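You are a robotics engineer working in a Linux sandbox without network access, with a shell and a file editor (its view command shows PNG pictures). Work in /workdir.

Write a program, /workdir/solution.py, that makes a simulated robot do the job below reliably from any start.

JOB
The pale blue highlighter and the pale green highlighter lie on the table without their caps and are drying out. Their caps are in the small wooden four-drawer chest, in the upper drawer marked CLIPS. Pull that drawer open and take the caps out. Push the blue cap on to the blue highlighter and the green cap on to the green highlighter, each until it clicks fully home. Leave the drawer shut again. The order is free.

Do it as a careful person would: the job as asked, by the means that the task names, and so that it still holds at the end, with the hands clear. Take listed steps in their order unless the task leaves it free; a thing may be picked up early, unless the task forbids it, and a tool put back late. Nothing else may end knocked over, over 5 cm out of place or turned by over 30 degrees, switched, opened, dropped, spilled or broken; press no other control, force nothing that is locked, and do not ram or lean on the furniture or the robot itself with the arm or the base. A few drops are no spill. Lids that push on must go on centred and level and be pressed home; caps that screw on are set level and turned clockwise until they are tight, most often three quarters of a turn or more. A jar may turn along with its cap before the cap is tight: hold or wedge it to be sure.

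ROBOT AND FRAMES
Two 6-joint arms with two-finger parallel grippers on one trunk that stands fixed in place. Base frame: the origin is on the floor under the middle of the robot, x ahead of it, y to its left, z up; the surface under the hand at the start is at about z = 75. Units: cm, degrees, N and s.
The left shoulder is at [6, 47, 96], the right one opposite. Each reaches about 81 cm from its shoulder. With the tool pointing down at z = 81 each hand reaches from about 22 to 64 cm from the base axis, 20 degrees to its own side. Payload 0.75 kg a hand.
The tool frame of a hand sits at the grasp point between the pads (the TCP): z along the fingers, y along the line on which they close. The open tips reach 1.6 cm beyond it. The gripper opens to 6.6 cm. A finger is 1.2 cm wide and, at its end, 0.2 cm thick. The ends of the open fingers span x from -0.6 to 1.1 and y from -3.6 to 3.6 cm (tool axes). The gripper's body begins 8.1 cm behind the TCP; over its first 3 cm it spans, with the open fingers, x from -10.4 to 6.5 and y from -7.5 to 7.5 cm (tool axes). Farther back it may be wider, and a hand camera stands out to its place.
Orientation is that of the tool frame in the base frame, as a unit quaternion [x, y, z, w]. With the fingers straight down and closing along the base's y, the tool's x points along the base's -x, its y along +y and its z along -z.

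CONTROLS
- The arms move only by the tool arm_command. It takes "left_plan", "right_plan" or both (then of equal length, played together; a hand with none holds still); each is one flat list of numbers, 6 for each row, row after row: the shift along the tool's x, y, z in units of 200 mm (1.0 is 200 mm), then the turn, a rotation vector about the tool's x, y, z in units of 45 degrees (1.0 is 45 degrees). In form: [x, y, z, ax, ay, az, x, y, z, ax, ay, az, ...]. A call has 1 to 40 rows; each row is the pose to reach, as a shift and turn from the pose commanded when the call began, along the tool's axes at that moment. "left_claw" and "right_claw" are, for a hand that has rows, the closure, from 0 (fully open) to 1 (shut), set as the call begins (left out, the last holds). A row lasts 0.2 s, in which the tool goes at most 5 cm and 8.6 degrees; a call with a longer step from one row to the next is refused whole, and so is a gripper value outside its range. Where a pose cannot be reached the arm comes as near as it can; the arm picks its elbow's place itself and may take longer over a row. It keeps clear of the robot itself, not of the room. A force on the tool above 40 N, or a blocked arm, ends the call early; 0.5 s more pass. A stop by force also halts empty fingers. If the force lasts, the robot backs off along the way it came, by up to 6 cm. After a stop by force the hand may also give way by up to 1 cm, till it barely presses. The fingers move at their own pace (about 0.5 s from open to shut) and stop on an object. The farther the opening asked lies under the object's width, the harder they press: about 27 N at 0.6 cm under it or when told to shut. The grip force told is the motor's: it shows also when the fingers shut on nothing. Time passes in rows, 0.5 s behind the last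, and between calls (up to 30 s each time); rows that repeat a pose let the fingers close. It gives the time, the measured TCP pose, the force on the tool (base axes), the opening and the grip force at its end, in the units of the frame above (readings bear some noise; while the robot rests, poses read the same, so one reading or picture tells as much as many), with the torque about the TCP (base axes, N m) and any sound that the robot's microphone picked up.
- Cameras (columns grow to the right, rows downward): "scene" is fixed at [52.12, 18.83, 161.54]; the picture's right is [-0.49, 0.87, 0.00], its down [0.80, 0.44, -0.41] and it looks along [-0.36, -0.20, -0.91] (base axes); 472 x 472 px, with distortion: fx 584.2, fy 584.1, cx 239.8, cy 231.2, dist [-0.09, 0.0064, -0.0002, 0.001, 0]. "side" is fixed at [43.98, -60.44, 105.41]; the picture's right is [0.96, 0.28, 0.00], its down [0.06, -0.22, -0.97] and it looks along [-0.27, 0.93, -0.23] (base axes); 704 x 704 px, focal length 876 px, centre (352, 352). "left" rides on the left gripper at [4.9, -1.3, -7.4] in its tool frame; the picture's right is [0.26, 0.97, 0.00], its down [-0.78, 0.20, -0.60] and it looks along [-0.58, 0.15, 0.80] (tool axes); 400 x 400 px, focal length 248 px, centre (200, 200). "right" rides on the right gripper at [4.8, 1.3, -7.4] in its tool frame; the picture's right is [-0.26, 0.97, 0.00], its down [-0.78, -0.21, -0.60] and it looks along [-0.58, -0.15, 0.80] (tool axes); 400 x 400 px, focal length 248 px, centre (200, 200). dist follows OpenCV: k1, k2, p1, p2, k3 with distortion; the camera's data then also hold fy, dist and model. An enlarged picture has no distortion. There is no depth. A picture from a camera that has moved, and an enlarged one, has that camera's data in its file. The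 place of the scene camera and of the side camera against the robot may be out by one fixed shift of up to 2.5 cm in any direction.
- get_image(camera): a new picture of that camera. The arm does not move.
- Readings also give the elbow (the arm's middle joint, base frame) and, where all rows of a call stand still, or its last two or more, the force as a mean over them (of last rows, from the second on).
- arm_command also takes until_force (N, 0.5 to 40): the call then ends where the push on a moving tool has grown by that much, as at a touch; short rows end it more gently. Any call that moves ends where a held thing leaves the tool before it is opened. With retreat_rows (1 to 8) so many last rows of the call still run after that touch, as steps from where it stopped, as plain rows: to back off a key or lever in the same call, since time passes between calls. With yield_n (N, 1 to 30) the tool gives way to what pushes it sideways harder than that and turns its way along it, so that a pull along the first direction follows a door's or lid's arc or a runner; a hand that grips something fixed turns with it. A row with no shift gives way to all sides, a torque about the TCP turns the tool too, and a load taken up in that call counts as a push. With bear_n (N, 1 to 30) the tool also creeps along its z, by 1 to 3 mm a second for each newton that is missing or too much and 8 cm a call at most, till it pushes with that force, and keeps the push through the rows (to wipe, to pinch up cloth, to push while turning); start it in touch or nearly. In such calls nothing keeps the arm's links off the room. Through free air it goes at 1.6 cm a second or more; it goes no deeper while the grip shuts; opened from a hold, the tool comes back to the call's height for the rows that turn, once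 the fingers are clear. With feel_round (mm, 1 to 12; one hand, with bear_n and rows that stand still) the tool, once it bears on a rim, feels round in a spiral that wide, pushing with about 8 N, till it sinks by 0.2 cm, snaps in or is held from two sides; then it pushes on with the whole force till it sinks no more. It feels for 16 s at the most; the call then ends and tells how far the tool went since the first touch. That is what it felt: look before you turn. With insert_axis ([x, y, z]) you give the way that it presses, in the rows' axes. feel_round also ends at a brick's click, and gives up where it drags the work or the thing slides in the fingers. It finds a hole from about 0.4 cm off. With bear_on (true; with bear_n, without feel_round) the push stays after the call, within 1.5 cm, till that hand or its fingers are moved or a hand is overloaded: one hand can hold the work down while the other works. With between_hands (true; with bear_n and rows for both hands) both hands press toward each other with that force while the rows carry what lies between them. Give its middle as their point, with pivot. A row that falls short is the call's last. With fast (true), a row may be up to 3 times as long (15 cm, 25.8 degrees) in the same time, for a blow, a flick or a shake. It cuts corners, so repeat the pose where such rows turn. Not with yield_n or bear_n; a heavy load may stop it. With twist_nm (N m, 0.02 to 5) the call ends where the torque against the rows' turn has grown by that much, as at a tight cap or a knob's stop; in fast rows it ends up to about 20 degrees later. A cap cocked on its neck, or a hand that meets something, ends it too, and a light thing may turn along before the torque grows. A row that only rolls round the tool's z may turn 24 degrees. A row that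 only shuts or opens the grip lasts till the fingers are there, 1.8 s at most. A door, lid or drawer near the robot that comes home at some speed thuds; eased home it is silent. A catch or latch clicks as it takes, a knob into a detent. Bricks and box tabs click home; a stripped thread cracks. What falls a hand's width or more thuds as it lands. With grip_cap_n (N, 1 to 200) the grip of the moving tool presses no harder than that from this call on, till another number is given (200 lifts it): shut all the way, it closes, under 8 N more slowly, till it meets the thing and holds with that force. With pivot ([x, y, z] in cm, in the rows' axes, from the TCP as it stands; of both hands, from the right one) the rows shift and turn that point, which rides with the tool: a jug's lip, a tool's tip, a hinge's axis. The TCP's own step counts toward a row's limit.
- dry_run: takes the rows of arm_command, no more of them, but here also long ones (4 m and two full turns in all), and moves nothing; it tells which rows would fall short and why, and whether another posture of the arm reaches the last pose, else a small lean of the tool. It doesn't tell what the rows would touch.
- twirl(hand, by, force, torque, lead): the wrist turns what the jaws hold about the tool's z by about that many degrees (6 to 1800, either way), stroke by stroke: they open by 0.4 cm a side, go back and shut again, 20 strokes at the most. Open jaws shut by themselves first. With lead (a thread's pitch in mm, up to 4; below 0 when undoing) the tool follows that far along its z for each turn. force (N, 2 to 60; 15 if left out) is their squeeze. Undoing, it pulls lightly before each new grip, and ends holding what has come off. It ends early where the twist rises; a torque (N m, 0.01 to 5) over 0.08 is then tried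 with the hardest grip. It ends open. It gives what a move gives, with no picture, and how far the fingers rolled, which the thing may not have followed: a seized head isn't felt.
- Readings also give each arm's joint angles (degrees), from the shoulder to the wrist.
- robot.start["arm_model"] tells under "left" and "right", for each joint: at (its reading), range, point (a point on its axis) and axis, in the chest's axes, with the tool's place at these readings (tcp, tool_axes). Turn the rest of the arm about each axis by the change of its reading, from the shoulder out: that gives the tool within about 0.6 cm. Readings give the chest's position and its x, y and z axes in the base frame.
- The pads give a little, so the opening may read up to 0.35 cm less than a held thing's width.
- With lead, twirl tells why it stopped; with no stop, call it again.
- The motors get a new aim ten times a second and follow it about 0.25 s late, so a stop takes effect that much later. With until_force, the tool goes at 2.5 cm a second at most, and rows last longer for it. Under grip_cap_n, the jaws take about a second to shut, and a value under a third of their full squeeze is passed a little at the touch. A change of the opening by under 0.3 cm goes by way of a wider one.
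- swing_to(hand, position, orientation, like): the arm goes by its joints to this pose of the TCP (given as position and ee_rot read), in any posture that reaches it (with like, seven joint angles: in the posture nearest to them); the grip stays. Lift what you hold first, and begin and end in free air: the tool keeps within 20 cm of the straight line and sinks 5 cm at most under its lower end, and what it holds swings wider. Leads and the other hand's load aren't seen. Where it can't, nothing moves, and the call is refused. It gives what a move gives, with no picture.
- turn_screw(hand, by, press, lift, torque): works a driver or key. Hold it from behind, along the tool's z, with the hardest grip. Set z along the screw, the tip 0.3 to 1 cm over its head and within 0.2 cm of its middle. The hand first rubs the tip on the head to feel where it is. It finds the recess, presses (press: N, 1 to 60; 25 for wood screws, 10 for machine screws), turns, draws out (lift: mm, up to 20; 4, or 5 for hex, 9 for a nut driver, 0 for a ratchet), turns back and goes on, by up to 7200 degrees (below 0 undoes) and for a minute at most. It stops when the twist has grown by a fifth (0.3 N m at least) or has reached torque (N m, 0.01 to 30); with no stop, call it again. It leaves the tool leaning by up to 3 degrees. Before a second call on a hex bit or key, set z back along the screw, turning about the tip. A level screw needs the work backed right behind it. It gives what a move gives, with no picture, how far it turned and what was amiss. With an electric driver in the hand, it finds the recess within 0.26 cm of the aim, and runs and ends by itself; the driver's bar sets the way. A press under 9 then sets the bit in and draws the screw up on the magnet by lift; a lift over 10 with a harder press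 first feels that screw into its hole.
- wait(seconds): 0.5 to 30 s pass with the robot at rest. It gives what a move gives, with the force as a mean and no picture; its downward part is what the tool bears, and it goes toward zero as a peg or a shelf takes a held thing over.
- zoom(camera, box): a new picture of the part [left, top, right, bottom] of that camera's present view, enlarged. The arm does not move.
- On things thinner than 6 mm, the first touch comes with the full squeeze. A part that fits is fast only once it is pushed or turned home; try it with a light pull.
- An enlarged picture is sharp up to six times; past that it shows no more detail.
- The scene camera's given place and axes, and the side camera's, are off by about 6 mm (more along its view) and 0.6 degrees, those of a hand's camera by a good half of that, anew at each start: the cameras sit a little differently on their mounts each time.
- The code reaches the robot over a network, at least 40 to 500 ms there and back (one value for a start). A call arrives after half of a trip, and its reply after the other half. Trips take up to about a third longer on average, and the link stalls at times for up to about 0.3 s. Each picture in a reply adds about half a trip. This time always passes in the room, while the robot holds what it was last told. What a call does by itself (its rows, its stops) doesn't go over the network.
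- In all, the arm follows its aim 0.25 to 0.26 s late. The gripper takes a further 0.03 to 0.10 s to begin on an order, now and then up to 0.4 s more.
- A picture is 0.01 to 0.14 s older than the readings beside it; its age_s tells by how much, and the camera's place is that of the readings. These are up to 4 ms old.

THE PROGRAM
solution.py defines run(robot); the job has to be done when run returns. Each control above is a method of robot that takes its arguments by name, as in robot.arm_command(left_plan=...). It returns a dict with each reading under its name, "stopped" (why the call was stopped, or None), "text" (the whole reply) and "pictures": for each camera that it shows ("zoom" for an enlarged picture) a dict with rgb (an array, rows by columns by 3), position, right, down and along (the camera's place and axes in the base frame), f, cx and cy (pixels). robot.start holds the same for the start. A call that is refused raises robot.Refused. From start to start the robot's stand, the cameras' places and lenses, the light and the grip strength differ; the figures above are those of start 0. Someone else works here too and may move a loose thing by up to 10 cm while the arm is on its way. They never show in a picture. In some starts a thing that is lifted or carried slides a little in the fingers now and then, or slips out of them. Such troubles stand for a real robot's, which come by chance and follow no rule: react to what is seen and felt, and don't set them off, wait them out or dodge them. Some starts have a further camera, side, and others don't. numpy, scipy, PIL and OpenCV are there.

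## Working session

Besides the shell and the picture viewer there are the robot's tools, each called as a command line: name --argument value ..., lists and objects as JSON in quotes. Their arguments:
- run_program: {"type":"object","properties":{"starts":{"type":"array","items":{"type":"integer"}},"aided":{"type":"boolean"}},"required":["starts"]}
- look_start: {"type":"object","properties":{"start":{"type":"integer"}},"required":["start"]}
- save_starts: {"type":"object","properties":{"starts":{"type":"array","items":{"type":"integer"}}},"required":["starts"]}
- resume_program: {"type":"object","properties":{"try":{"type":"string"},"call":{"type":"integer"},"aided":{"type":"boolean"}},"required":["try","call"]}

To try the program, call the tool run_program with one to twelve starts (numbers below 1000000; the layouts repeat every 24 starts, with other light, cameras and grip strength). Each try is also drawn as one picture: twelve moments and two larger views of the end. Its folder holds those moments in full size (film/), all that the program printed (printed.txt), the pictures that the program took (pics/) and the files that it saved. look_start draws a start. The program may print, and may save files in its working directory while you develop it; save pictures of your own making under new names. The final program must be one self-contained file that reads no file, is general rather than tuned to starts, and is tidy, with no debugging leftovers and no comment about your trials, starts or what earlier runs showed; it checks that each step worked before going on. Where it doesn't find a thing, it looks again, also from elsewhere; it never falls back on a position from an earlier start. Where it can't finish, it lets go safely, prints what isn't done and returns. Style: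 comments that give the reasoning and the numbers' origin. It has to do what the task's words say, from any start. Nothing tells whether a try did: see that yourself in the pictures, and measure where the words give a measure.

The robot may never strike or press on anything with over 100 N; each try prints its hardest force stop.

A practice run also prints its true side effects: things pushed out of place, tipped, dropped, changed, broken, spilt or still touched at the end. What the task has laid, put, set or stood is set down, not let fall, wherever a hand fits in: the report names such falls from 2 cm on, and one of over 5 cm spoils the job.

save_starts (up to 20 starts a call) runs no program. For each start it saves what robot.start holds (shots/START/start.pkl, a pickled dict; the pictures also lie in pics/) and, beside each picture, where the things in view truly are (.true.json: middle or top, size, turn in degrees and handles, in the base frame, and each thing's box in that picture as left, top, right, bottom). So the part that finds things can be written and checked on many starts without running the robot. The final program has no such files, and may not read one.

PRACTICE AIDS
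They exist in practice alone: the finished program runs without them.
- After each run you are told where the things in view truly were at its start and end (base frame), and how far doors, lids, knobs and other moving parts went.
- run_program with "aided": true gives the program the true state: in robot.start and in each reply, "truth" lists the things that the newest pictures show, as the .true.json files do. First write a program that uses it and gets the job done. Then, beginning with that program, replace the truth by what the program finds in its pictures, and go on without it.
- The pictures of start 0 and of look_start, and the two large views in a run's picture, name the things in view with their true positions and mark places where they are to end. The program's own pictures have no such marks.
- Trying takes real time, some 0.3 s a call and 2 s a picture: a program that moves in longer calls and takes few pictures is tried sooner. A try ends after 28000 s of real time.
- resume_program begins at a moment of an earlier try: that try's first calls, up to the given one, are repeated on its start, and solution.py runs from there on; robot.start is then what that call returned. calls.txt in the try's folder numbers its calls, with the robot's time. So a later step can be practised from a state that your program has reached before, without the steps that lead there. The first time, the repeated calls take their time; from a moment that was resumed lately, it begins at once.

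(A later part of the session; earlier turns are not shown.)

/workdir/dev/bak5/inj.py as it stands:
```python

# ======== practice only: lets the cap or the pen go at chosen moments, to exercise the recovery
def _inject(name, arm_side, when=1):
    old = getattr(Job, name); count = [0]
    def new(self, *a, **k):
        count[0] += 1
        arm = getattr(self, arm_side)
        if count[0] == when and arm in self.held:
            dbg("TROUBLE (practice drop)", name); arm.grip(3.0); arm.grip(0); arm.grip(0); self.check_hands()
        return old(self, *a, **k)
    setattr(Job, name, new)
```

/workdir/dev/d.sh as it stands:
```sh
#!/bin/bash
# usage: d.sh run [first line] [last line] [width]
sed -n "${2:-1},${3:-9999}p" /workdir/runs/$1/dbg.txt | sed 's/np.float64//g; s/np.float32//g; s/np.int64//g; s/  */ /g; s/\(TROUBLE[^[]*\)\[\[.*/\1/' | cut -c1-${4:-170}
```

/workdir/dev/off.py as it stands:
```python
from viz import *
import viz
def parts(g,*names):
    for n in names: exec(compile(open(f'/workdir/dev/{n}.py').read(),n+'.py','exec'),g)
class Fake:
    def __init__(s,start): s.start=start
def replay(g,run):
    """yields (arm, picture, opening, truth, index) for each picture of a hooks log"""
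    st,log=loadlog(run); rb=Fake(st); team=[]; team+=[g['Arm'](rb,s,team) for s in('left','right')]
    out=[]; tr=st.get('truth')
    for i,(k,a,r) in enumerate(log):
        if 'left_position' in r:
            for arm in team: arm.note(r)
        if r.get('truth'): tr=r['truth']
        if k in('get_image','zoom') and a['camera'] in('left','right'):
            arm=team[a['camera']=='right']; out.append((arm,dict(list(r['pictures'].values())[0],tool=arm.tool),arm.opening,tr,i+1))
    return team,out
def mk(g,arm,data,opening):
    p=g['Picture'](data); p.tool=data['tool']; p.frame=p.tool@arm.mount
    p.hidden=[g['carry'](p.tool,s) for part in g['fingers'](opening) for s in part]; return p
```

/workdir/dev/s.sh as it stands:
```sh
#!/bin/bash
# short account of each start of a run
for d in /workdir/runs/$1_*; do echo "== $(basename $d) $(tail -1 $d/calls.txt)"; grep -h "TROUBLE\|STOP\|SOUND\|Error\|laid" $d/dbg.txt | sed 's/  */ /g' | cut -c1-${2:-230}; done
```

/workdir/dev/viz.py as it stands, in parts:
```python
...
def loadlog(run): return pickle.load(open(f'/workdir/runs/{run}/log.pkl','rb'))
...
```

View /workdir/pics/m.png

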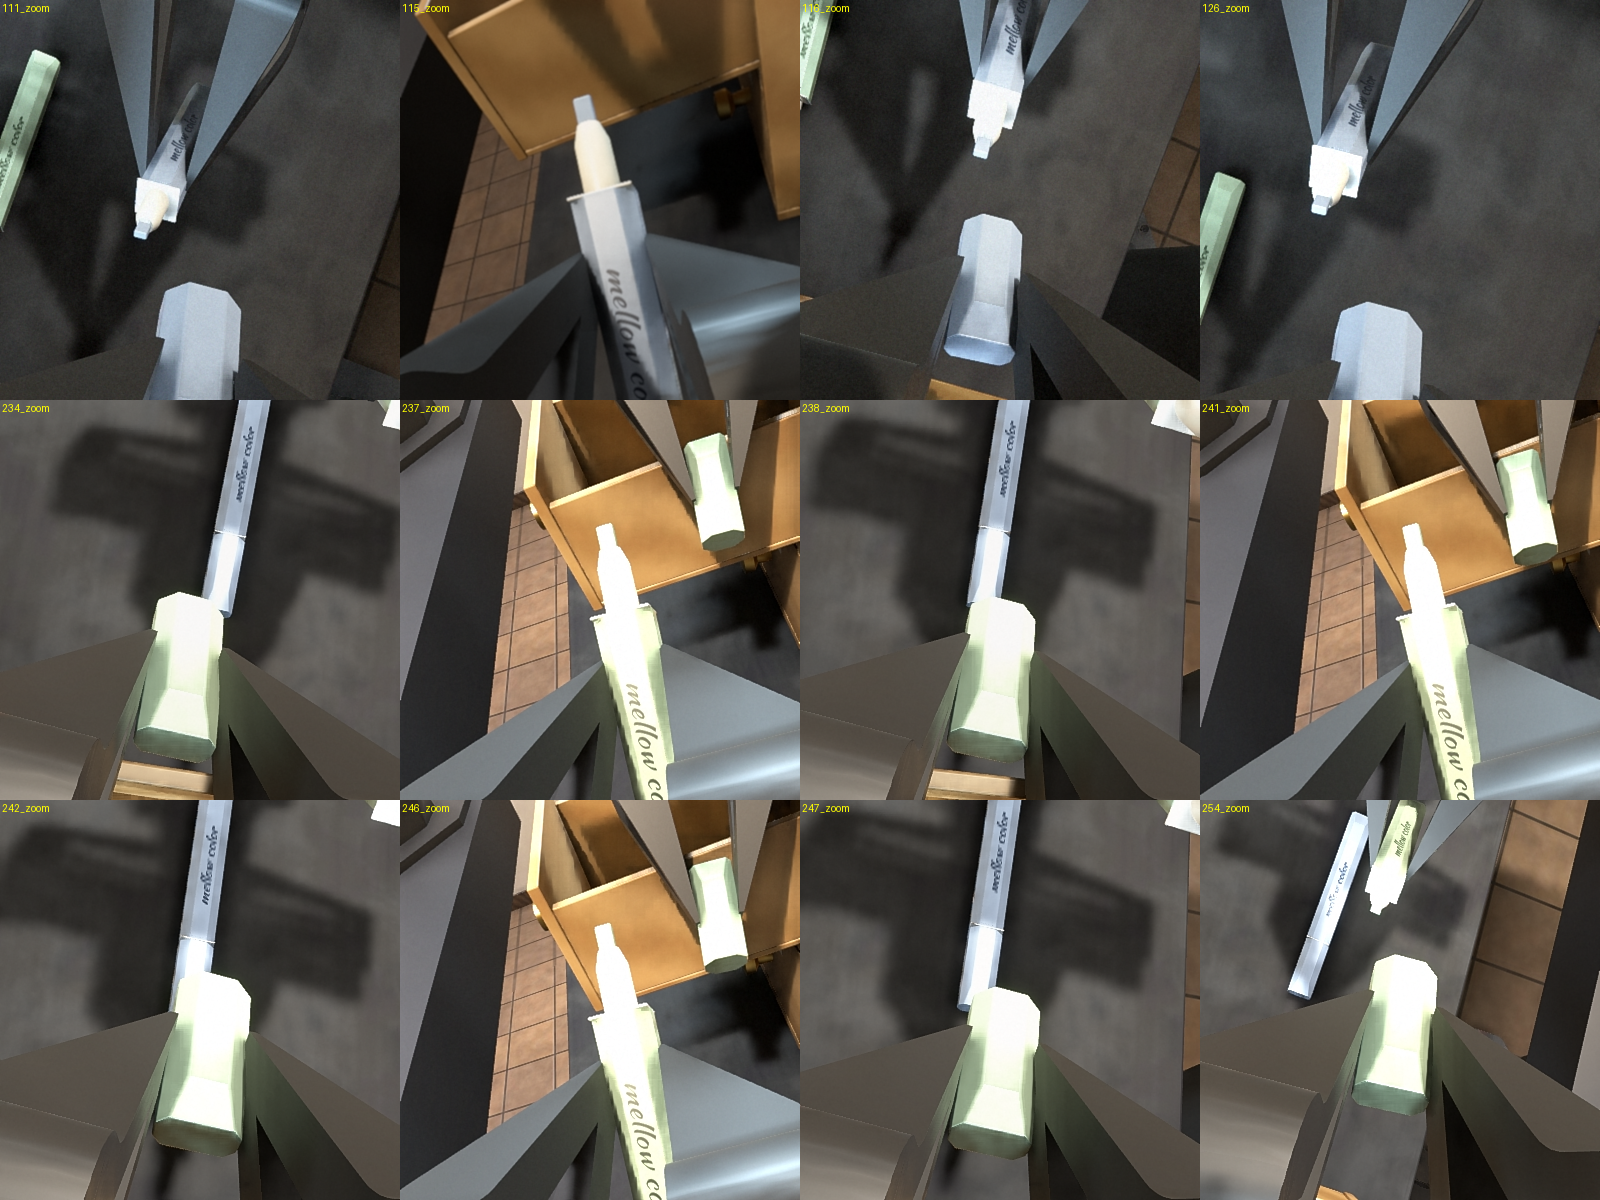

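```bash
cd /workdir && cat dev/mk.sh; dev/mk.sh
```

```text
#!/bin/bash
cd /workdir/dev; cat p0_geom.py p1_fit.py p2_shapes.py p3_arm.py p4_find.py p5_plan.py p6_task.py hooks.py inj.py > ../solution.py; for l in "$@"; do echo "$l" >> ../solution.py; done; python3 -m py_compile ../solution.py && wc -l ../solution.py
2156 ../solution.py
```

run_program --starts '[1020,1018,1013,1023,1021,1012,1005,1003]' --aided true

```text
start 1020: the program ran to its end; ended at 429 s after 294 calls; force stops 0; side effects: none; picture: runs/050_start1020/film.png
truly, at the start (base frame, cm): clips drawer middle [49.7, 10.7, 85.0], slid to 0.03 (shut 0.0, open 11.0); highlighter middle [38.0, -9.3, 75.6], turned -90.0 degrees; highlighter middle [48.0, -9.3, 75.6], turned -90.0 degrees; dial middle [51.0, 22.2, 94.8], turned to 0.0 degrees (shut 0.0, open 355.0); trinket dish middle [51.0, 11.8, 91.2], turned -90.0 degrees; timer middle [51.0, 22.2, 91.7], turned -90.0 degrees; tapes drawer middle [49.7, 22.9, 85.0], slid to 0.04 (shut 0.0, open 11.0); desk chest middle [51.0, 16.7, 82.5], turned -90.0 degrees; badges drawer middle [49.8, 10.6, 77.8], slid to 0.0 (shut 0.0, open 11.0); erasers drawer middle [49.8, 22.8, 77.8], slid to 0.0 (shut 0.0, open 11.0); tape dispenser middle [71.0, 16.5, 78.6], turned -4.0 degrees; bird bookmark middle [65.2, -6.5, 76.5], turned -90.0 degrees; zebra bookmark middle [63.3, -12.1, 76.5], turned -90.0 degrees; rubber stamp middle [60.0, 49.0, 78.9], turned -90.0 degrees
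truly, at the end (base frame, cm): clips drawer middle [50.0, 10.5, 85.0], slid to 0.0 (shut 0.0, open 11.0); highlighter middle [38.2, -10.3, 75.6], turned -2.0 degrees; highlighter middle [48.7, -10.7, 75.6], turned -3.0 degrees; trinket dish middle [51.1, 11.6, 91.2], turned -89.0 degrees; timer middle [51.0, 22.1, 91.7], turned -89.0 degrees; dial middle [51.0, 22.1, 94.8], turned to 0.0 degrees (shut 0.0, open 355.0); desk chest middle [51.0, 16.6, 82.5], turned -89.0 degrees; tapes drawer middle [49.7, 22.7, 85.0], slid to 0.03 (shut 0.0, open 11.0); badges drawer middle [50.0, 10.5, 77.8], slid to 0.0 (shut 0.0, open 11.0); erasers drawer middle [49.8, 22.7, 77.8], slid to 0.01 (shut 0.0, open 11.0); highlighter cap middle [38.4, -5.0, 75.6], turned -1.0 degrees; highlighter cap middle [48.8, -5.4, 75.6], turned 2.0 degrees; zebra bookmark middle [63.3, -12.1, 76.5], turned -90.0 degrees; bird bookmark middle [65.2, -6.5, 76.5], turned -90.0 degrees; wrapped notebook middle [67.4, -10.1, 75.8], turned -90.0 degrees; glitter pen middle [66.8, -19.2, 75.6], turned 180.0 degrees
truly, parts that move: clips drawer slides from 0 (shut) to 110 (open) mm: 0.3 at the start, -0 to 110 on the way, 0 at the end; dial turns from 0 (shut) to 355 (open) degrees: 0 at the start, 0 to 0 on the way, 0 at the end; tapes drawer slides from 0 (shut) to 110 (open) mm: 0.4 at the start, 0.3 to 0.4 on the way, 0.3 at the end; badges drawer slides from 0 (shut) to 110 (open) mm: 0 at the start, 0 to 0.1 on the way, 0 at the end; erasers drawer slides from 0 (shut) to 110 (open) mm: 0 at the start, 0 to 0.1 on the way, 0.1 at the end
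Setback: it is no longer where it was seen.
Both caps are on and the drawer is shut.

start 1018: the program ran to its end; ended at 416 s after 304 calls; force stops 1, the hardest at 40 N; side effects: none; picture: runs/050_start1018/film.png
truly, at the start (base frame, cm): clips drawer middle [44.7, 15.7, 85.0], slid to 0.03 (shut 0.0, open 11.0); highlighter middle [33.0, -4.3, 75.6], turned -90.0 degrees; highlighter middle [43.0, -4.3, 75.6], turned -90.0 degrees; dial middle [46.0, 27.2, 94.8], turned to 0.0 degrees (shut 0.0, open 355.0); trinket dish middle [46.0, 16.8, 91.2], turned -90.0 degrees; timer middle [46.0, 27.2, 91.7], turned -90.0 degrees; tapes drawer middle [44.7, 27.9, 85.0], slid to 0.04 (shut 0.0, open 11.0); desk chest middle [46.0, 21.7, 82.5], turned -90.0 degrees; badges drawer middle [44.8, 15.6, 77.8], slid to 0.0 (shut 0.0, open 11.0); erasers drawer middle [44.8, 27.8, 77.8], slid to 0.0 (shut 0.0, open 11.0); zebra bookmark middle [58.3, -7.1, 76.5], turned -90.0 degrees; bird bookmark middle [60.2, -1.5, 76.5], turned -90.0 degrees; wrapped craft mat middle [58.1, -18.9, 75.1], turned -91.0 degrees; glitter pen middle [61.8, -14.2, 75.6], turned 180.0 degrees; wrapped notebook middle [62.4, -5.1, 75.8], turned -90.0 degrees; tape dispenser middle [66.0, 21.5, 78.6], turned -4.0 degrees
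truly, at the end (base frame, cm): clips drawer middle [44.8, 15.7, 85.0], slid to 0.0 (shut 0.0, open 11.0); highlighter middle [33.2, -5.6, 75.6], turned -1.0 degrees; highlighter middle [43.1, -5.8, 75.6], turned -1.0 degrees; trinket dish middle [46.0, 16.8, 91.2], turned -90.0 degrees; timer middle [46.0, 27.3, 91.7], turned -90.0 degrees; dial middle [46.0, 27.3, 94.8], turned to 0.0 degrees (shut 0.0, open 355.0); desk chest middle [46.0, 21.8, 82.5], turned -90.0 degrees; tapes drawer middle [44.8, 27.9, 85.0], slid to 0.03 (shut 0.0, open 11.0); badges drawer middle [44.8, 15.7, 77.8], slid to 0.01 (shut 0.0, open 11.0); erasers drawer middle [44.8, 27.9, 77.8], slid to 0.0 (shut 0.0, open 11.0); zebra bookmark middle [58.3, -7.1, 76.5], turned -90.0 degrees; highlighter cap middle [33.2, -0.2, 75.6], turned 0.0 degrees; highlighter cap middle [43.2, -0.4, 75.6], turned -1.0 degrees; bird bookmark middle [60.2, -1.5, 76.5], turned -90.0 degrees; wrapped notebook middle [62.4, -5.1, 75.8], turned -90.0 degrees; glitter pen middle [61.8, -14.2, 75.6], turned 180.0 degrees
truly, parts that move: clips drawer slides from 0 (shut) to 110 (open) mm: 0.3 at the start, -0 to 110 on the way, 0 at the end; dial turns from 0 (shut) to 355 (open) degrees: 0 at the start, 0 to 0 on the way, 0 at the end; tapes drawer slides from 0 (shut) to 110 (open) mm: 0.4 at the start, 0.3 to 0.4 on the way, 0.3 at the end; badges drawer slides from 0 (shut) to 110 (open) mm: 0 at the start, 0 to 0.1 on the way, 0.1 at the end; erasers drawer slides from 0 (shut) to 110 (open) mm: 0 at the start, 0 to 0 on the way, 0 at the end
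Setback: it is no longer where it was seen.
Both caps are on and the drawer is shut.

start 1013: the program ran to its end; ended at 443 s after 309 calls; force stops 0; side effects: none; picture: runs/050_start1013/film.png
truly, at the start (base frame, cm): clips drawer middle [44.7, 15.7, 85.0], slid to 0.03 (shut 0.0, open 11.0); highlighter middle [33.0, -4.3, 75.6], turned -90.0 degrees; highlighter middle [43.0, -4.3, 75.6], turned -90.0 degrees; dial middle [46.0, 27.2, 94.8], turned to 0.0 degrees (shut 0.0, open 355.0); timer middle [46.0, 27.2, 91.7], turned -90.0 degrees; trinket dish middle [46.0, 16.8, 91.2], turned -90.0 degrees; tapes drawer middle [44.7, 27.9, 85.0], slid to 0.04 (shut 0.0, open 11.0); desk chest middle [46.0, 21.7, 82.5], turned -90.0 degrees; erasers drawer middle [44.8, 27.8, 77.8], slid to 0.0 (shut 0.0, open 11.0); badges drawer middle [44.8, 15.6, 77.8], slid to 0.0 (shut 0.0, open 11.0); zebra bookmark middle [58.3, -7.1, 76.5], turned -90.0 degrees; bird bookmark middle [60.2, -1.5, 76.5], turned -90.0 degrees; wrapped craft mat middle [58.1, -18.9, 75.1], turned -91.0 degrees; glitter pen middle [61.8, -14.2, 75.6], turned 180.0 degrees; wrapped notebook middle [62.4, -5.1, 75.8], turned -90.0 degrees; pencil middle [64.2, -13.2, 75.4], turned -180.0 degrees
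truly, at the end (base frame, cm): clips drawer middle [44.7, 15.5, 85.0], slid to 0.0 (shut 0.0, open 11.0); highlighter middle [33.6, -5.9, 75.6], turned -4.0 degrees; highlighter middle [43.0, -5.8, 75.6], turned -2.0 degrees; trinket dish middle [45.9, 16.6, 91.2], turned -90.0 degrees; timer middle [45.9, 27.1, 91.7], turned -90.0 degrees; dial middle [45.9, 27.1, 94.8], turned to 0.0 degrees (shut 0.0, open 355.0); desk chest middle [45.9, 21.6, 82.5], turned -90.0 degrees; badges drawer middle [44.7, 15.5, 77.8], slid to 0.02 (shut 0.0, open 11.0); tapes drawer middle [44.7, 27.7, 85.0], slid to 0.04 (shut 0.0, open 11.0); highlighter cap middle [34.0, -0.6, 75.6], turned -4.0 degrees; erasers drawer middle [44.7, 27.7, 77.8], slid to 0.02 (shut 0.0, open 11.0); zebra bookmark middle [58.3, -7.1, 76.5], turned -90.0 degrees; highlighter cap middle [43.2, -0.4, 75.6], turned -2.0 degrees; bird bookmark middle [60.2, -1.5, 76.5], turned -90.0 degrees; wrapped notebook middle [62.4, -5.1, 75.8], turned -90.0 degrees; glitter pen middle [61.8, -14.2, 75.6], turned 180.0 degrees
truly, parts that move: clips drawer slides from 0 (shut) to 110 (open) mm: 0.3 at the start, -0 to 109.9 on the way, 0 at the end; dial turns from 0 (shut) to 355 (open) degrees: 0 at the start, 0 to 0 on the way, 0 at the end; tapes drawer slides from 0 (shut) to 110 (open) mm: 0.4 at the start, 0.4 to 0.4 on the way, 0.4 at the end; erasers drawer slides from 0 (shut) to 110 (open) mm: 0 at the start, 0 to 0.2 on the way, 0.2 at the end; badges drawer slides from 0 (shut) to 110 (open) mm: 0 at the start, 0 to 0.2 on the way, 0.2 at the end
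Setback: it is no longer where it was seen.
Both caps are on and the drawer is shut.

start 1023: the program ran to its end; ended at 408 s after 283 calls; force stops 0; side effects: none; picture: runs/050_start1023/film.png
truly, at the start (base frame, cm): clips drawer middle [44.7, 15.7, 85.0], slid to 0.03 (shut 0.0, open 11.0); highlighter middle [33.0, -4.3, 75.6], turned -90.0 degrees; highlighter middle [43.0, -4.3, 75.6], turned -90.0 degrees; dial middle [46.0, 27.2, 94.8], turned to 0.0 degrees (shut 0.0, open 355.0); timer middle [46.0, 27.2, 91.7], turned -90.0 degrees; tapes drawer middle [44.7, 27.9, 85.0], slid to 0.04 (shut 0.0, open 11.0); trinket dish middle [46.0, 16.8, 91.2], turned -90.0 degrees; desk chest middle [46.0, 21.7, 82.5], turned -90.0 degrees; erasers drawer middle [44.8, 27.8, 77.8], slid to 0.0 (shut 0.0, open 11.0); badges drawer middle [44.8, 15.6, 77.8], slid to 0.0 (shut 0.0, open 11.0); rubber stamp middle [55.0, 54.0, 78.9], turned -90.0 degrees; tape dispenser middle [66.0, 21.5, 78.6], turned -4.0 degrees; letter scale tare button middle [62.9, 52.5, 76.9], slid to -0.0 (shut 0.0, open 0.2); ink pad middle [75.0, 31.6, 75.8], turned -90.0 degrees; ink pad middle [75.0, 43.2, 75.8], turned -90.0 degrees; stapler arm middle [55.5, 68.9, 79.1], turned to -0.0 degrees (shut 0.0, open 9.0)
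truly, at the end (base frame, cm): clips drawer middle [44.8, 15.6, 85.0], slid to 0.0 (shut 0.0, open 11.0); highlighter middle [33.0, -5.2, 75.6], turned -3.0 degrees; highlighter middle [43.5, -5.3, 75.6], turned -2.0 degrees; trinket dish middle [46.0, 16.7, 91.2], turned -89.0 degrees; timer middle [45.8, 27.2, 91.7], turned -89.0 degrees; dial middle [45.8, 27.2, 94.8], turned to 0.0 degrees (shut 0.0, open 355.0); desk chest middle [45.9, 21.7, 82.5], turned -89.0 degrees; tapes drawer middle [44.6, 27.8, 85.0], slid to 0.03 (shut 0.0, open 11.0); badges drawer middle [44.8, 15.6, 77.8], slid to 0.0 (shut 0.0, open 11.0); erasers drawer middle [44.6, 27.8, 77.8], slid to 0.01 (shut 0.0, open 11.0); highlighter cap middle [33.3, 0.1, 75.6], turned -3.0 degrees; zebra bookmark middle [58.3, -7.1, 76.5], turned -90.0 degrees; highlighter cap middle [43.7, 0.0, 75.6], turned -1.0 degrees; bird bookmark middle [60.2, -1.5, 76.5], turned -90.0 degrees; wrapped notebook middle [62.4, -5.1, 75.8], turned -90.0 degrees; glitter pen middle [61.8, -14.2, 75.6], turned 180.0 degrees
truly, parts that move: clips drawer slides from 0 (shut) to 110 (open) mm: 0.3 at the start, -0 to 110 on the way, 0 at the end; dial turns from 0 (shut) to 355 (open) degrees: 0 at the start, 0 to 0 on the way, 0 at the end; tapes drawer slides from 0 (shut) to 110 (open) mm: 0.4 at the start, 0.3 to 0.4 on the way, 0.3 at the end; erasers drawer slides from 0 (shut) to 110 (open) mm: 0 at the start, 0 to 0.1 on the way, 0.1 at the end; badges drawer slides from 0 (shut) to 110 (open) mm: 0 at the start, 0 to 0 on the way, 0 at the end; letter scale tare button slides from 0 (shut) to 2 (open) mm: -0 at the start, -0 to -0 on the way, -0 at the end; stapler arm turns from 0 (shut) to 9 (open) degrees: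 -0 at the start, -0 to -0 on the way, -0 at the end
Both caps are on and the drawer is shut.

start 1021: the program ran to its end; ended at 464 s after 305 calls; force stops 0; side effects: none; picture: runs/050_start1021/film.png
truly, at the start (base frame, cm): clips drawer middle [44.8, 5.6, 85.0], slid to 0.03 (shut 0.0, open 11.0); highlighter middle [33.0, -14.4, 75.6], turned -90.0 degrees; highlighter middle [43.0, -14.4, 75.6], turned -90.0 degrees; dial middle [46.0, 17.2, 94.8], turned to 0.0 degrees (shut 0.0, open 355.0); trinket dish middle [46.0, 6.7, 91.2], turned -90.0 degrees; timer middle [46.0, 17.2, 91.7], turned -90.0 degrees; tapes drawer middle [44.7, 17.8, 85.0], slid to 0.04 (shut 0.0, open 11.0); desk chest middle [46.0, 11.7, 82.5], turned -90.0 degrees; badges drawer middle [44.8, 5.6, 77.8], slid to 0.0 (shut 0.0, open 11.0); erasers drawer middle [44.8, 17.8, 77.8], slid to 0.0 (shut 0.0, open 11.0); zebra bookmark middle [58.3, -17.2, 76.5], turned -90.0 degrees; bird bookmark middle [60.2, -11.6, 76.5], turned -90.0 degrees; wrapped notebook middle [62.4, -15.1, 75.8], turned -90.0 degrees; wrapped craft mat middle [58.1, -28.9, 75.1], turned -91.0 degrees; glitter pen middle [61.8, -24.2, 75.6], turned 180.0 degrees; pencil middle [64.2, -23.2, 75.4], turned -180.0 degrees
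truly, at the end (base frame, cm): clips drawer middle [44.9, 5.6, 85.0], slid to 0.0 (shut 0.0, open 11.0); highlighter middle [33.6, -14.6, 75.6], turned 5.0 degrees; highlighter middle [43.1, -15.6, 75.6], turned 2.0 degrees; trinket dish middle [46.0, 6.7, 91.2], turned -89.0 degrees; timer middle [45.9, 17.2, 91.7], turned -89.0 degrees; dial middle [45.9, 17.2, 94.8], turned to 0.0 degrees (shut 0.0, open 355.0); desk chest middle [46.0, 11.7, 82.5], turned -89.0 degrees; tapes drawer middle [44.7, 17.8, 85.0], slid to 0.02 (shut 0.0, open 11.0); badges drawer middle [44.9, 5.6, 77.8], slid to 0.0 (shut 0.0, open 11.0); erasers drawer middle [44.8, 17.8, 77.8], slid to 0.0 (shut 0.0, open 11.0); highlighter cap middle [33.1, -9.3, 75.6], turned 6.0 degrees; highlighter cap middle [42.8, -10.3, 75.6], turned 3.0 degrees; zebra bookmark middle [58.3, -17.2, 76.5], turned -90.0 degrees; bird bookmark middle [60.2, -11.6, 76.5], turned -90.0 degrees; wrapped notebook middle [62.4, -15.1, 75.8], turned -90.0 degrees; glitter pen middle [61.8, -24.2, 75.6], turned 180.0 degrees
truly, parts that move: clips drawer slides from 0 (shut) to 110 (open) mm: 0.3 at the start, -0 to 109.3 on the way, 0 at the end; dial turns from 0 (shut) to 355 (open) degrees: 0 at the start, 0 to 0 on the way, 0 at the end; tapes drawer slides from 0 (shut) to 110 (open) mm: 0.4 at the start, 0.2 to 0.4 on the way, 0.2 at the end; badges drawer slides from 0 (shut) to 110 (open) mm: 0 at the start, 0 to 0 on the way, 0 at the end; erasers drawer slides from 0 (shut) to 110 (open) mm: 0 at the start, 0 to 0 on the way, 0 at the end
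Setback: it is no longer where it was seen.
Both caps are on and the drawer is shut.

start 1012: the program ran to its end; ended at 452 s after 280 calls; force stops 0; side effects: none; picture: runs/050_start1012/film.png
truly, at the start (base frame, cm): clips drawer middle [44.8, 10.6, 85.0], slid to 0.03 (shut 0.0, open 11.0); highlighter middle [33.0, -9.4, 75.6], turned -90.0 degrees; highlighter middle [43.0, -9.4, 75.6], turned -90.0 degrees; dial middle [46.0, 22.2, 94.8], turned to 0.0 degrees (shut 0.0, open 355.0); timer middle [46.0, 22.2, 91.7], turned -90.0 degrees; trinket dish middle [46.0, 11.7, 91.2], turned -90.0 degrees; tapes drawer middle [44.8, 22.8, 85.0], slid to 0.04 (shut 0.0, open 11.0); desk chest middle [46.0, 16.7, 82.5], turned -90.0 degrees; badges drawer middle [44.8, 10.6, 77.8], slid to 0.0 (shut 0.0, open 11.0); erasers drawer middle [44.8, 22.8, 77.8], slid to 0.0 (shut 0.0, open 11.0); zebra bookmark middle [58.3, -12.2, 76.5], turned -90.0 degrees; bird bookmark middle [60.2, -6.6, 76.5], turned -90.0 degrees; wrapped craft mat middle [58.1, -23.9, 75.1], turned -91.0 degrees; wrapped notebook middle [62.4, -10.1, 75.8], turned -90.0 degrees; glitter pen middle [61.8, -19.2, 75.6], turned 180.0 degrees; pencil middle [64.2, -18.2, 75.4], turned -180.0 degrees
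truly, at the end (base frame, cm): clips drawer middle [44.7, 10.7, 85.0], slid to 0.0 (shut 0.0, open 11.0); highlighter middle [33.2, -10.5, 75.6], turned -1.0 degrees; highlighter middle [43.0, -10.7, 75.6], turned -1.0 degrees; trinket dish middle [45.9, 11.8, 91.2], turned -91.0 degrees; timer middle [46.0, 22.3, 91.7], turned -91.0 degrees; dial middle [46.0, 22.3, 94.8], turned to 0.0 degrees (shut 0.0, open 355.0); desk chest middle [45.9, 16.8, 82.5], turned -91.0 degrees; tapes drawer middle [44.8, 22.9, 85.0], slid to 0.04 (shut 0.0, open 11.0); badges drawer middle [44.7, 10.7, 77.8], slid to 0.01 (shut 0.0, open 11.0); erasers drawer middle [44.8, 22.9, 77.8], slid to 0.0 (shut 0.0, open 11.0); highlighter cap middle [33.3, -5.2, 75.6], turned 0.0 degrees; zebra bookmark middle [58.3, -12.2, 76.5], turned -90.0 degrees; highlighter cap middle [43.1, -5.3, 75.6], turned -1.0 degrees; bird bookmark middle [60.2, -6.6, 76.5], turned -90.0 degrees; wrapped notebook middle [62.4, -10.1, 75.8], turned -90.0 degrees; glitter pen middle [61.8, -19.2, 75.6], turned 180.0 degrees
truly, parts that move: clips drawer slides from 0 (shut) to 110 (open) mm: 0.3 at the start, -0 to 109.2 on the way, 0 at the end; dial turns from 0 (shut) to 355 (open) degrees: 0 at the start, 0 to 0 on the way, 0 at the end; tapes drawer slides from 0 (shut) to 110 (open) mm: 0.4 at the start, 0.4 to 0.4 on the way, 0.4 at the end; badges drawer slides from 0 (shut) to 110 (open) mm: 0 at the start, 0 to 0.1 on the way, 0.1 at the end; erasers drawer slides from 0 (shut) to 110 (open) mm: 0 at the start, 0 to 0 on the way, 0 at the end
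Both caps are on and the drawer is shut.

start 1005: the program ran to its end; ended at 444 s after 300 calls; force stops 0; side effects: none; picture: runs/050_start1005/film.png
truly, at the start (base frame, cm): clips drawer middle [39.7, 10.7, 85.0], slid to 0.03 (shut 0.0, open 11.0); highlighter middle [28.0, -9.3, 75.6], turned -90.0 degrees; highlighter middle [38.0, -9.3, 75.6], turned -90.0 degrees; dial middle [41.0, 22.2, 94.8], turned to 0.0 degrees (shut 0.0, open 355.0); timer middle [41.0, 22.2, 91.7], turned -90.0 degrees; tapes drawer middle [39.7, 22.9, 85.0], slid to 0.04 (shut 0.0, open 11.0); trinket dish middle [41.0, 11.8, 91.2], turned -90.0 degrees; desk chest middle [41.0, 16.7, 82.5], turned -90.0 degrees; erasers drawer middle [39.8, 22.8, 77.8], slid to 0.0 (shut 0.0, open 11.0); badges drawer middle [39.8, 10.6, 77.8], slid to 0.0 (shut 0.0, open 11.0); tape dispenser middle [61.0, 16.5, 78.6], turned -4.0 degrees; rubber stamp middle [50.0, 49.0, 78.9], turned -90.0 degrees; zebra bookmark middle [53.3, -12.1, 76.5], turned -90.0 degrees; letter scale tare button middle [57.9, 47.5, 76.9], slid to -0.0 (shut 0.0, open 0.2); bird bookmark middle [55.2, -6.5, 76.5], turned -90.0 degrees; ink pad middle [70.0, 26.6, 75.8], turned -90.0 degrees
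truly, at the end (base frame, cm): clips drawer middle [39.7, 10.7, 85.0], slid to 0.0 (shut 0.0, open 11.0); highlighter middle [27.4, -10.8, 75.7], turned 180.0 degrees; highlighter middle [38.4, -10.3, 75.6], turned -1.0 degrees; trinket dish middle [40.9, 11.8, 91.2], turned -90.0 degrees; timer middle [40.9, 22.3, 91.7], turned -90.0 degrees; dial middle [40.9, 22.3, 94.8], turned to 0.0 degrees (shut 0.0, open 355.0); desk chest middle [40.9, 16.8, 82.5], turned -90.0 degrees; tapes drawer middle [39.7, 22.9, 85.0], slid to 0.04 (shut 0.0, open 11.0); badges drawer middle [39.7, 10.7, 77.8], slid to 0.0 (shut 0.0, open 11.0); erasers drawer middle [39.8, 22.9, 77.8], slid to 0.0 (shut 0.0, open 11.0); highlighter cap middle [27.5, -5.4, 75.7], turned 0.0 degrees; highlighter cap middle [38.4, -5.0, 75.6], turned 0.0 degrees; zebra bookmark middle [53.3, -12.1, 76.5], turned -90.0 degrees; bird bookmark middle [55.2, -6.5, 76.5], turned -90.0 degrees; wrapped notebook middle [57.4, -10.1, 75.8], turned -90.0 degrees; glitter pen middle [56.8, -19.2, 75.6], turned 180.0 degrees
truly, parts that move: clips drawer slides from 0 (shut) to 110 (open) mm: 0.3 at the start, -0 to 109.3 on the way, 0 at the end; dial turns from 0 (shut) to 355 (open) degrees: 0 at the start, 0 to 0 on the way, 0 at the end; tapes drawer slides from 0 (shut) to 110 (open) mm: 0.4 at the start, 0.4 to 0.4 on the way, 0.4 at the end; erasers drawer slides from 0 (shut) to 110 (open) mm: 0 at the start, 0 to 0 on the way, 0 at the end; badges drawer slides from 0 (shut) to 110 (open) mm: 0 at the start, 0 to 0 on the way, 0 at the end; letter scale tare button slides from 0 (shut) to 2 (open) mm: -0 at the start, -0 to -0 on the way, -0 at the end
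Setback: it is no longer where it was seen.
Both caps are on and the drawer is shut.

start 1003: the program ran to its end; ended at 405 s after 274 calls; force stops 0; side effects: none; picture: runs/050_start1003/film.png
truly, at the start (base frame, cm): clips drawer middle [44.8, 10.6, 85.0], slid to 0.03 (shut 0.0, open 11.0); highlighter middle [33.0, -9.4, 75.6], turned -90.0 degrees; highlighter middle [43.0, -9.4, 75.6], turned -90.0 degrees; dial middle [46.0, 22.2, 94.8], turned to 0.0 degrees (shut 0.0, open 355.0); timer middle [46.0, 22.2, 91.7], turned -90.0 degrees; trinket dish middle [46.0, 11.7, 91.2], turned -90.0 degrees; tapes drawer middle [44.8, 22.8, 85.0], slid to 0.04 (shut 0.0, open 11.0); desk chest middle [46.0, 16.7, 82.5], turned -90.0 degrees; erasers drawer middle [44.8, 22.8, 77.8], slid to 0.0 (shut 0.0, open 11.0); badges drawer middle [44.8, 10.6, 77.8], slid to 0.0 (shut 0.0, open 11.0); zebra bookmark middle [58.3, -12.2, 76.5], turned -90.0 degrees; bird bookmark middle [60.2, -6.6, 76.5], turned -90.0 degrees; wrapped notebook middle [62.4, -10.1, 75.8], turned -90.0 degrees; wrapped craft mat middle [58.1, -23.9, 75.1], turned -91.0 degrees; glitter pen middle [61.8, -19.2, 75.6], turned 180.0 degrees; tape dispenser middle [66.0, 16.5, 78.6], turned -4.0 degrees
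truly, at the end (base frame, cm): clips drawer middle [44.7, 10.7, 85.0], slid to 0.0 (shut 0.0, open 11.0); highlighter middle [33.3, -10.4, 75.6], turned 179.0 degrees; highlighter middle [43.0, -10.7, 75.6], turned -1.0 degrees; trinket dish middle [45.9, 11.8, 91.2], turned -90.0 degrees; timer middle [46.0, 22.3, 91.7], turned -90.0 degrees; dial middle [46.0, 22.3, 94.8], turned to 0.0 degrees (shut 0.0, open 355.0); desk chest middle [45.9, 16.8, 82.5], turned -90.0 degrees; tapes drawer middle [44.8, 22.9, 85.0], slid to 0.04 (shut 0.0, open 11.0); badges drawer middle [44.8, 10.7, 77.8], slid to 0.01 (shut 0.0, open 11.0); erasers drawer middle [44.8, 22.9, 77.8], slid to 0.0 (shut 0.0, open 11.0); highlighter cap middle [33.4, -5.0, 75.6], turned 179.0 degrees; zebra bookmark middle [58.3, -12.2, 76.5], turned -90.0 degrees; highlighter cap middle [43.1, -5.4, 75.6], turned 0.0 degrees; bird bookmark middle [60.2, -6.6, 76.5], turned -90.0 degrees; wrapped notebook middle [62.4, -10.1, 75.8], turned -90.0 degrees; glitter pen middle [61.8, -19.2, 75.6], turned 180.0 degrees
truly, parts that move: clips drawer slides from 0 (shut) to 110 (open) mm: 0.3 at the start, -0 to 106.9 on the way, 0 at the end; dial turns from 0 (shut) to 355 (open) degrees: 0 at the start, 0 to 0 on the way, 0 at the end; tapes drawer slides from 0 (shut) to 110 (open) mm: 0.4 at the start, 0.4 to 0.4 on the way, 0.4 at the end; erasers drawer slides from 0 (shut) to 110 (open) mm: 0 at the start, 0 to 0 on the way, 0 at the end; badges drawer slides from 0 (shut) to 110 (open) mm: 0 at the start, 0 to 0.1 on the way, 0.1 at the end
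Both caps are on and the drawer is shut.
```

```bash
cd /workdir && cp dev/cand_045.py solution.py; dev/s.sh 050 200; grep -h "\] home" runs/050_*/dbg.txt | sed 's/  */ /g' | cut -c1-200
```

```text
== 050_start1003 274 405.2 s get_image
[122 t=169] SOUND heard snap
[127 t=173] TROUBLE slid? [0.8 0.86 0.75 0.61]
[150 t=214] laid [0.37 0.48 0.27] 0.8268588450882215
[230 t=335] SOUND heard snap
[254 t=372] laid [ 0.2 0.13 -0.03] 0.9948107634963864
== 050_start1005 300 444.4 s get_image
[53 t=71] TROUBLE it is no longer where it was seen [[23.1, -17.4, 75.6, -156.0, 90], [38.0, -9.3, 75.6, -90.0, 90], [30.1, 10.4, 85.0, -90.0, 0], [30.1, 6.4, 85.0, -90.0, 0]]
[151 t=203] SOUND heard snap
[177 t=244] laid [-0.55 -0.16 -0.15] 0.40692328375054665
[254 t=364] SOUND heard snap
[280 t=407] laid [0.65 0.11 0.37] 0.6126934816252855
== 050_start1012 280 451.4 s get_image
[127 t=200] SOUND heard snap
[153 t=246] laid [1.35 0.22 0.61] 0.9438511820599782
[236 t=373] SOUND heard snap
[260 t=415] laid [1.14 0.13 0.33] 1.2431874564459209
== 050_start1013 309 443.4 s get_image
[54 t=65] TROUBLE it is no longer where it was seen [[39.9, -0.4, 75.6, -75.0, 90], [43.0, -4.3, 75.6, -90.0, 90], [34.7, 15.8, 85.0, -91.0, 0]]
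[146 t=192] SOUND heard snap
[173 t=237] laid [ 1.4 -1.69 0.05] 3.1104660460740723
[250 t=353] TROUBLE slid? [0.61 0.7 0.8 0.83]
[258 t=364] TROUBLE slid? [0.61 0.73 0.81 0.84]
[265 t=379] SOUND heard snap
[288 t=409] laid [ 1.06 -1.57 0.23] 3.2076625701634014
== 050_start1018 304 415.7 s get_image
[54 t=65] TROUBLE it is no longer where it was seen [[28.7, -10.8, 75.6, -106.0, 90], [43.0, -4.3, 75.6, -90.0, 90], [35.0, 15.5, 85.0, -90.0, 0], [35.0, 11.5, 85.0, -90.0, 0]]
[76 t=92] STOP stopped in row 1 (right hand): the force on the tool passed its limit at 40 N (the readings are from after the stop); the commanded pose is now the measured one
[157 t=197] SOUND heard snap
[182 t=236] laid [-0.52 -0.15 0.44] 1.3090161376987037
[259 t=342] SOUND heard snap
[284 t=382] laid [-0.91 0.08 0.19] 0.8976839167229038
== 050_start1020 294 429.0 s get_image
[125 t=185] SOUND heard snap
[151 t=228] laid [1.57 0.78 0.66] 1.1221372433371866
[162 t=247] TROUBLE it is no longer where it was seen [[38.2, -10.3, 75.6, -2.0, 90], [49.1, -14.8, 75.6, -29.0, 90], [40.0, 6.6, 85.0, -90.0, 0], [38.4, -5.0, 75.6, -1.0, 90]]
[250 t=361] SOUND heard snap
[274 t=397] laid [1.56 0.7 0.45] 1.1798527357427502
== 050_start1021 305 463.8 s get_image
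[54 t=75] TROUBLE it is no longer where it was seen [[33.9, -8.9, 75.6, -33.0, 90], [43.0, -14.4, 75.6, -90.0, 90], [35.1, 5.5, 85.0, -90.0, 0], [35.1, 1.5, 85.0, -90.0, 0]]
[158 t=223] SOUND heard snap
[183 t=265] laid [-1.99 3.22 -0.29] 4.713684559527933
[260 t=385] SOUND heard snap
[284 t=426] laid [-1.77 3.55 -0.72] 4.059285540386118
== 050_start1023 283 407.8 s get_image
[128 t=166] SOUND heard snap
[154 t=206] laid [ 1.12 -1.31 0.16] 2.486221222820278
[235 t=334] SOUND heard snap
[262 t=373] laid [ 1.77 -1.39 0.29] 2.6449321040313043
[60 t=70] home True [0. 0. 0.] [33.19 -5.47 75.81] [0.01 1. 0.01]
[168 t=239] home True [0. 0. 0.] [43.07 -5.52 75.83] [-0. 1. -0.]
[79 t=101] home True [4.94 7.97 0.07] [28.15 -5.68 75.45] [ 0. 1. -0.]
[195 t=270] home True [0. 0. 0.] [37.92 -5.52 75.57] [-0. 1. -0.]
[61 t=83] home True [0. 0. 0.] [32.83 -5.35 75.63] [0. 1. 0.]
[177 t=280] home True [0. 0. 0.] [42.81 -5.32 75.65] [ 0. 1. -0.]
[75 t=91] home True [-6.57 -4.09 0.05] [33.02 -0.5 75.58] [-0. 1. 0.]
[191 t=260] home True [0. 0. 0.] [42.41 -0.42 75.27] [-0.03 1. -0.01]
[78 t=96] home True [ 4.33 6.51 -0.29] [33.15 -0.6 75.63] [ 0.03 1. -0. ]
[200 t=261] home True [0. 0. 0.] [43.32 -0.89 75.77] [ 0.02 1. -0.01]
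[66 t=78] home True [0. 0. 0.] [38.22 -5.83 75.64] [0.06 1. 0.01]
[188 t=276] home True [-0.78 5.55 0.07] [48.59 -5.65 75.69] [ 0.06 1. -0.01]
[78 t=110] home True [-0.67 -4.75 0.02] [ 34.5 -10.32 76.38] [ 0.02 1. -0. ]
[201 t=291] home True [0. 0. 0.] [ 44.34 -11.05 76.54] [ 0.06 1. -0.01]
[66 t=79] home True [0. 0. 0.] [32.09 -0.24 75.51] [-0.07 1. -0. ]
[172 t=230] home True [0. 0. 0.] [42.31 -0.35 75.33] [-0.1 1. -0.01]
```

```bash
cd /workdir && dev/d.sh 050_start1018 24 50 200; cd dev; python3 - <<'EOF'
from off import *
import glob,os,re
for run in ('050_start1018',):
    st,log=loadlog(run)
    for i,(k,a,r) in enumerate(log):
        if 68<=i+1<=80 and 'right_position' in r:
            print(i+1,k,len(a.get('right_plan',[]))//6,a.get('right_claw'),r['right_position'],r['right_contact_force'],r['right_opening'],r['right_grasp_force'],r['right_joint angles'])
EOF
grep -h "STOP" /workdir/runs/0[3-5]*_start*/dbg.txt | wc -l; ls -d /workdir/runs/0[3-5]*_start* | wc -l; for f in $(grep -l STOP /workdir/runs/0{37,38,39,42,50}*_start*/dbg.txt); do echo $f; grep -B2 -A1 STOP $f | sed 's/  */ /g' | cut -c1-130; done | head -120
```

```text
[59 t=70] table right 4 False [42.24 -4.61 76.01] [ 0.03 1. -0. ] 1.0 48 -0.19
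[59 t=70] travel right 3.0 [(5.3)]
[62 t=76] table right 4 False [ 27.63 -11.06 75.87] [-0.01 1. -0.03] 1.0 39 0.07
[62 t=76] table right 1 True [37.32 7.2 76.83] [-0. 0. 1.] 0.85 13 -0.07
[62 t=76] grip right [-0.01 0.87 0.5 ] [-0. 0.5 -0.87] 3.4
[62 t=76] travel right 3.0 [(3.4)]
[65 t=82] realign [((32.6), array([0.87, 0.26, 0.18]), 0)] 5
[66 t=82] track [ 28.5 -10.79 75.96] 1.0 140 0.06
[69 t=86] track [ 28.67 -10.69 75.89] 1.0 139 0.06
[69 t=86] miss [ 0.31 1.96 -4.57] 5 [0.33 0.31 0.14]
[72 t=89] track [ 28.76 -10.62 75.8 ] 0.99 159 0.07
[72 t=89] miss [ 0.03 0.9 -2.36] 2.5 [0.04 0.07 0. ]
[75 t=92] track [ 28.85 -10.58 75.79] 0.99 156 0.08
[75 t=92] miss [-0.09 0.04 -0.1 ] 0 [-0.09 0.04 -0.1 ]
[76 t=92] STOP stopped in row 1 (right hand): the force on the tool passed its limit at 40 N (the readings are from after the stop); the commanded pose is now the measured one
[77 t=94] shut 1.36
[78 t=96] home True [ 4.33 6.51 -0.29] [33.15 -0.6 75.63] [ 0.03 1. -0. ]
[80 t=97] held right [ 0.04 0.02 -0.1 0.93 -1.17 0.39] [0.9 0.9 0.56 0.56 0.57] [237]
[80 t=97] travel left 3.0 [(3.9)]
[83 t=110] chest [39.1 22.52 75.41 0.66 -2.16 2.42] 10.86 0.95
[84 t=110] cap [ 7.48 -0.23 10. ] [-0.04 -0. 1. ] 1.0 0.06
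[84 t=110] cap [ 7.47 -4.2 10.01] [-0.03 -0.01 1. ] 0.98 -0.18
[85 t=110] examine [ 0.08 -0.07 -0.3 ] [-0.04 -0.01 1. ] 90 [0.89 0.92 0.51 0.55 0.5 0.55 0.41 0.42 0.88]
[85 t=110] grip left [ 0.02 0.97 -0.24] [ 0.28 -0.24 -0.93] 3.4
[85 t=110] travel left 2.3 [(2.6)]
[88 t=116] track [35.25 15.37 84.69] 0.87 149 0.1
[91 t=120] track [35.1 15.32 84.79] 0.84 200 0.11
68 wait 0 None [28.37, -11.95, 81.37] [-5.7, -8.2, 5.9] 3.4 0.1 [48.1, 19.0, 0.0, 123.4, 54.7, 24.5, 89.5]
70 arm_command 4 0.48484848484848486 [28.73, -10.84, 79.09] [-5.7, -10.4, 6.8] 3.4 0.0 [48.9, 23.9, 0.0, 121.2, 59.9, 22.7, 84.6]
71 wait 0 None [28.74, -10.81, 79.06] [-5.5, -8.2, 6.6] 3.4 0.1 [48.9, 24.0, 0.0, 121.1, 60.0, 22.6, 84.4]
73 arm_command 4 0.48484848484848486 [28.93, -9.94, 76.79] [-6.9, -13.4, 12.3] 3.42 0.8 [49.8, 28.5, 0.0, 119.6, 67.9, 20.3, 76.8]
74 wait 0 None [28.94, -9.92, 76.79] [-7.0, -12.2, 12.9] 3.44 1.5 [49.8, 28.5, 0.0, 119.5, 67.9, 20.3, 76.8]
76 arm_command 5 1.0 [28.75, -9.83, 76.74] [-2.9, -1.7, -0.7] 1.72 0.1 [50.0, 28.6, 0.0, 119.5, 67.8, 20.5, 77.0]
77 arm_command 5 1.0 [28.73, -9.84, 76.74] [-0.3, 0.8, 0.7] 1.36 27.0 [50.0, 28.6, 0.0, 119.5, 67.7, 20.6, 77.1]
78 arm_command 4 None [29.09, -9.65, 80.38] [7.0, 9.9, -10.3] 1.36 26.6 [49.9, 22.9, 0.0, 119.6, 57.2, 22.3, 88.3]
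79 wait 0 None [29.08, -9.66, 80.4] [7.2, 9.2, -9.8] 1.36 27.0 [49.9, 22.8, 0.0, 119.6, 57.2, 22.3, 88.3]
17
121
/workdir/runs/037_start1008/dbg.txt
[67 t=123] grip left [ 0.01 0.96 -0.28] [ 0.2 -0.28 -0.94] 3.4 0.58
[67 t=123] travel left 3.0 [np.float64(3.3)]
[68 t=132] STOP stopped in row 1 (right hand): the held thing left the tool; the commanded pose is now the measured one
[68 t=132] TROUBLE it slipped out of the right hand [[33.0, -4.2, 75.6, 87.0, 90], [43.0, -4.3, 75.6, -90.0, 90], [35.0, 15.2, 85.
--
[87 t=163] shut 1.36
[88 t=164] TROUBLE it slipped out of the right hand [[32.6, -4.4, 75.6, 87.0, 90], [43.0, -4.3, 75.6, -90.0, 90], [35.0, 15.2, 85.
[89 t=166] STOP stopped (right hand): the held thing left the tool; the commanded pose is now the measured one
[90 t=167] travel right 1.5 [np.float64(1.8)]
/workdir/runs/038_start210/dbg.txt
[83 t=129] meet [ -9.65 -30.48 14.03] [0. 0.82 0.57]
[83 t=129] travel right 2.9 [np.float64(3.2)]
[84 t=135] STOP stopped in row 8 (right hand): the held thing left the tool; the commanded pose is now the measured one
[84 t=135] TROUBLE it slipped out of the right hand [[30.4, -12.7, 75.7, 161.0, 90], [43.0, -14.3, 75.6, -90.0, 90], [35.2, 6.4, 9
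--
[223 t=389] track [ 26.28 -19.95 72.7 ] 0.82 158 0.09
[223 t=389] miss [ 0.22 1.35 -3.51] 2.5 [ 0.01 0.82 -1.07]
[224 t=391] STOP stopped in row 3 (right hand): the force on the tool passed its limit at 40 N (the readings are from after the st
[225 t=393] TROUBLE something is in the fingers' way [[26.8, -20.5, 75.7, 161.0, 90], [43.0, -14.3, 75.6, -90.0, 90], [27.8, -1.4,
--
[297 t=530] track [ 26.36 -20.2 72.74] 0.8 156 0.09
[297 t=530] miss [ 0.25 0.4 -3.49] 2.5 [ 0.05 -0.12 -1.06]
[298 t=532] STOP stopped in row 3 (right hand): the force on the tool passed its limit at 40 N (the readings are from after the st
[299 t=534] TROUBLE something is in the fingers' way [[26.8, -20.5, 75.7, 161.0, 90], [43.0, -14.3, 75.6, -90.0, 90], [27.6, -0.5,
/workdir/runs/038_start215/dbg.txt
[419 t=873] travel left 0.8 [np.float64(1.1)]
[422 t=875] held left [ 0.01 -0.03 -0.02 0.41 -0.19 -0.77] [0.97 0.96] [185]
[427 t=882] STOP stopped in row 2 (left hand): the force on the tool passed its limit at 40 N (the readings are from after the sto
[427 t=882] put 2.4 [-0.09 0.01 0.36 -0.47 0.22 -0.08]
/workdir/runs/039_start210/dbg.txt
[121 t=207] shut 1.12
[122 t=209] travel right 2.3 [np.float64(2.6)]
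[123 t=212] STOP stopped in row 9 (right hand): the held thing left the tool; the commanded pose is now the measured one
[123 t=212] TROUBLE it slipped out of the right hand [[29.8, -26.6, 75.6, 18.0, 90], [43.0, -14.3, 75.6, -90.0, 90], [34.5, 6.8, 9
/workdir/runs/039_start220/dbg.txt
[288 t=533] held left [ 1.01 0.02 -0.45 -2.06 -2.01 -0.63] [0.37 0.82] [155]
[292 t=540] put 1.7999999999999998 [-0.13 -0.01 0.58 -0.27 0.49 -0.11]
[294 t=542] STOP stopped in row 1 (left hand): the force on the tool passed its limit at 40 N (the readings are from after the sto
[296 t=546] travel left 3.0 [np.float64(1.2), np.float64(2.1), np.float64(3.4)]
/workdir/runs/039_start222/dbg.txt
[501 t=972] miss [ 0.24 -0.21 -0.59] 0 [ 0.24 -0.21 -0.59]
[502 t=975] shut 1.19
[503 t=977] STOP stopped in row 8 (left hand): the held thing left the tool; the commanded pose is now the measured one
[503 t=977] TROUBLE it slipped out of the left hand [[20.7, -8.5, 75.6, -65.0, 90], [38.3, -9.5, 79.9, -87.0, 88], [30.7, 10.3, 85
--
[786 t=1553] travel right 1.9 [np.float64(0.1), np.float64(1.5)]
[788 t=1566] travel left -4.9 [np.float64(-4.6), np.float64(-4.6), np.float64(-4.6), np.float64(-4.6), np.float64(-4.6)]
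[792 t=1583] STOP stopped in row 8 (left hand): the force on the tool passed its limit at 40 N (the readings are from after the st
[792 t=1583] TROUBLE the left arm was stopped on its way [[20.7, -8.5, 75.6, -65.0, 90], [37.8, -9.2, 75.6, -91.0, 90], [28.0, -5.
/workdir/runs/039_start224/dbg.txt
[58 t=69] track [ 33.33 -14.38 75.76] 0.99 154 0.12
[58 t=69] miss [ 0.06 0.16 -0.03] 0 [ 0.06 0.16 -0.03]
[59 t=70] STOP stopped in row 1 (right hand): the force on the tool passed its limit at 40 N (the readings are from after the stop
[60 t=72] shut 1.38
/workdir/runs/042_start234/dbg.txt
[135 t=251] held right [-0.11 -0. -0.13 0.9 -2.03 0.33] [0.9 0.9] [416]
[141 t=265] put 3.0 [ 0.22 0.14 0.07 0.86 -0.56 -0.27]
[143 t=267] STOP stopped in row 1 (right hand): the force on the tool passed its limit at 40 N (the readings are from after the st
[145 t=271] travel right 3.0 [np.float64(8.7)]
--
[240 t=441] held right [-0.15 0. -0.07 0.58 -1.77 0.37] [0.85 0.87] [410]
[246 t=453] put 3.0 [-0.08 0.08 -0. 0.6 0.02 0.13]
[248 t=455] STOP stopped in row 1 (right hand): the force on the tool passed its limit at 40 N (the readings are from after the st
[250 t=460] travel right 3.0 [np.float64(8.8)]
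/workdir/runs/050_start1018/dbg.txt
[75 t=92] track [ 28.85 -10.58 75.79] 0.99 156 0.08
[75 t=92] miss [-0.09 0.04 -0.1 ] 0 [-0.09 0.04 -0.1 ]
[76 t=92] STOP stopped in row 1 (right hand): the force on the tool passed its limit at 40 N (the readings are from after the stop
[77 t=94] shut 1.36
```

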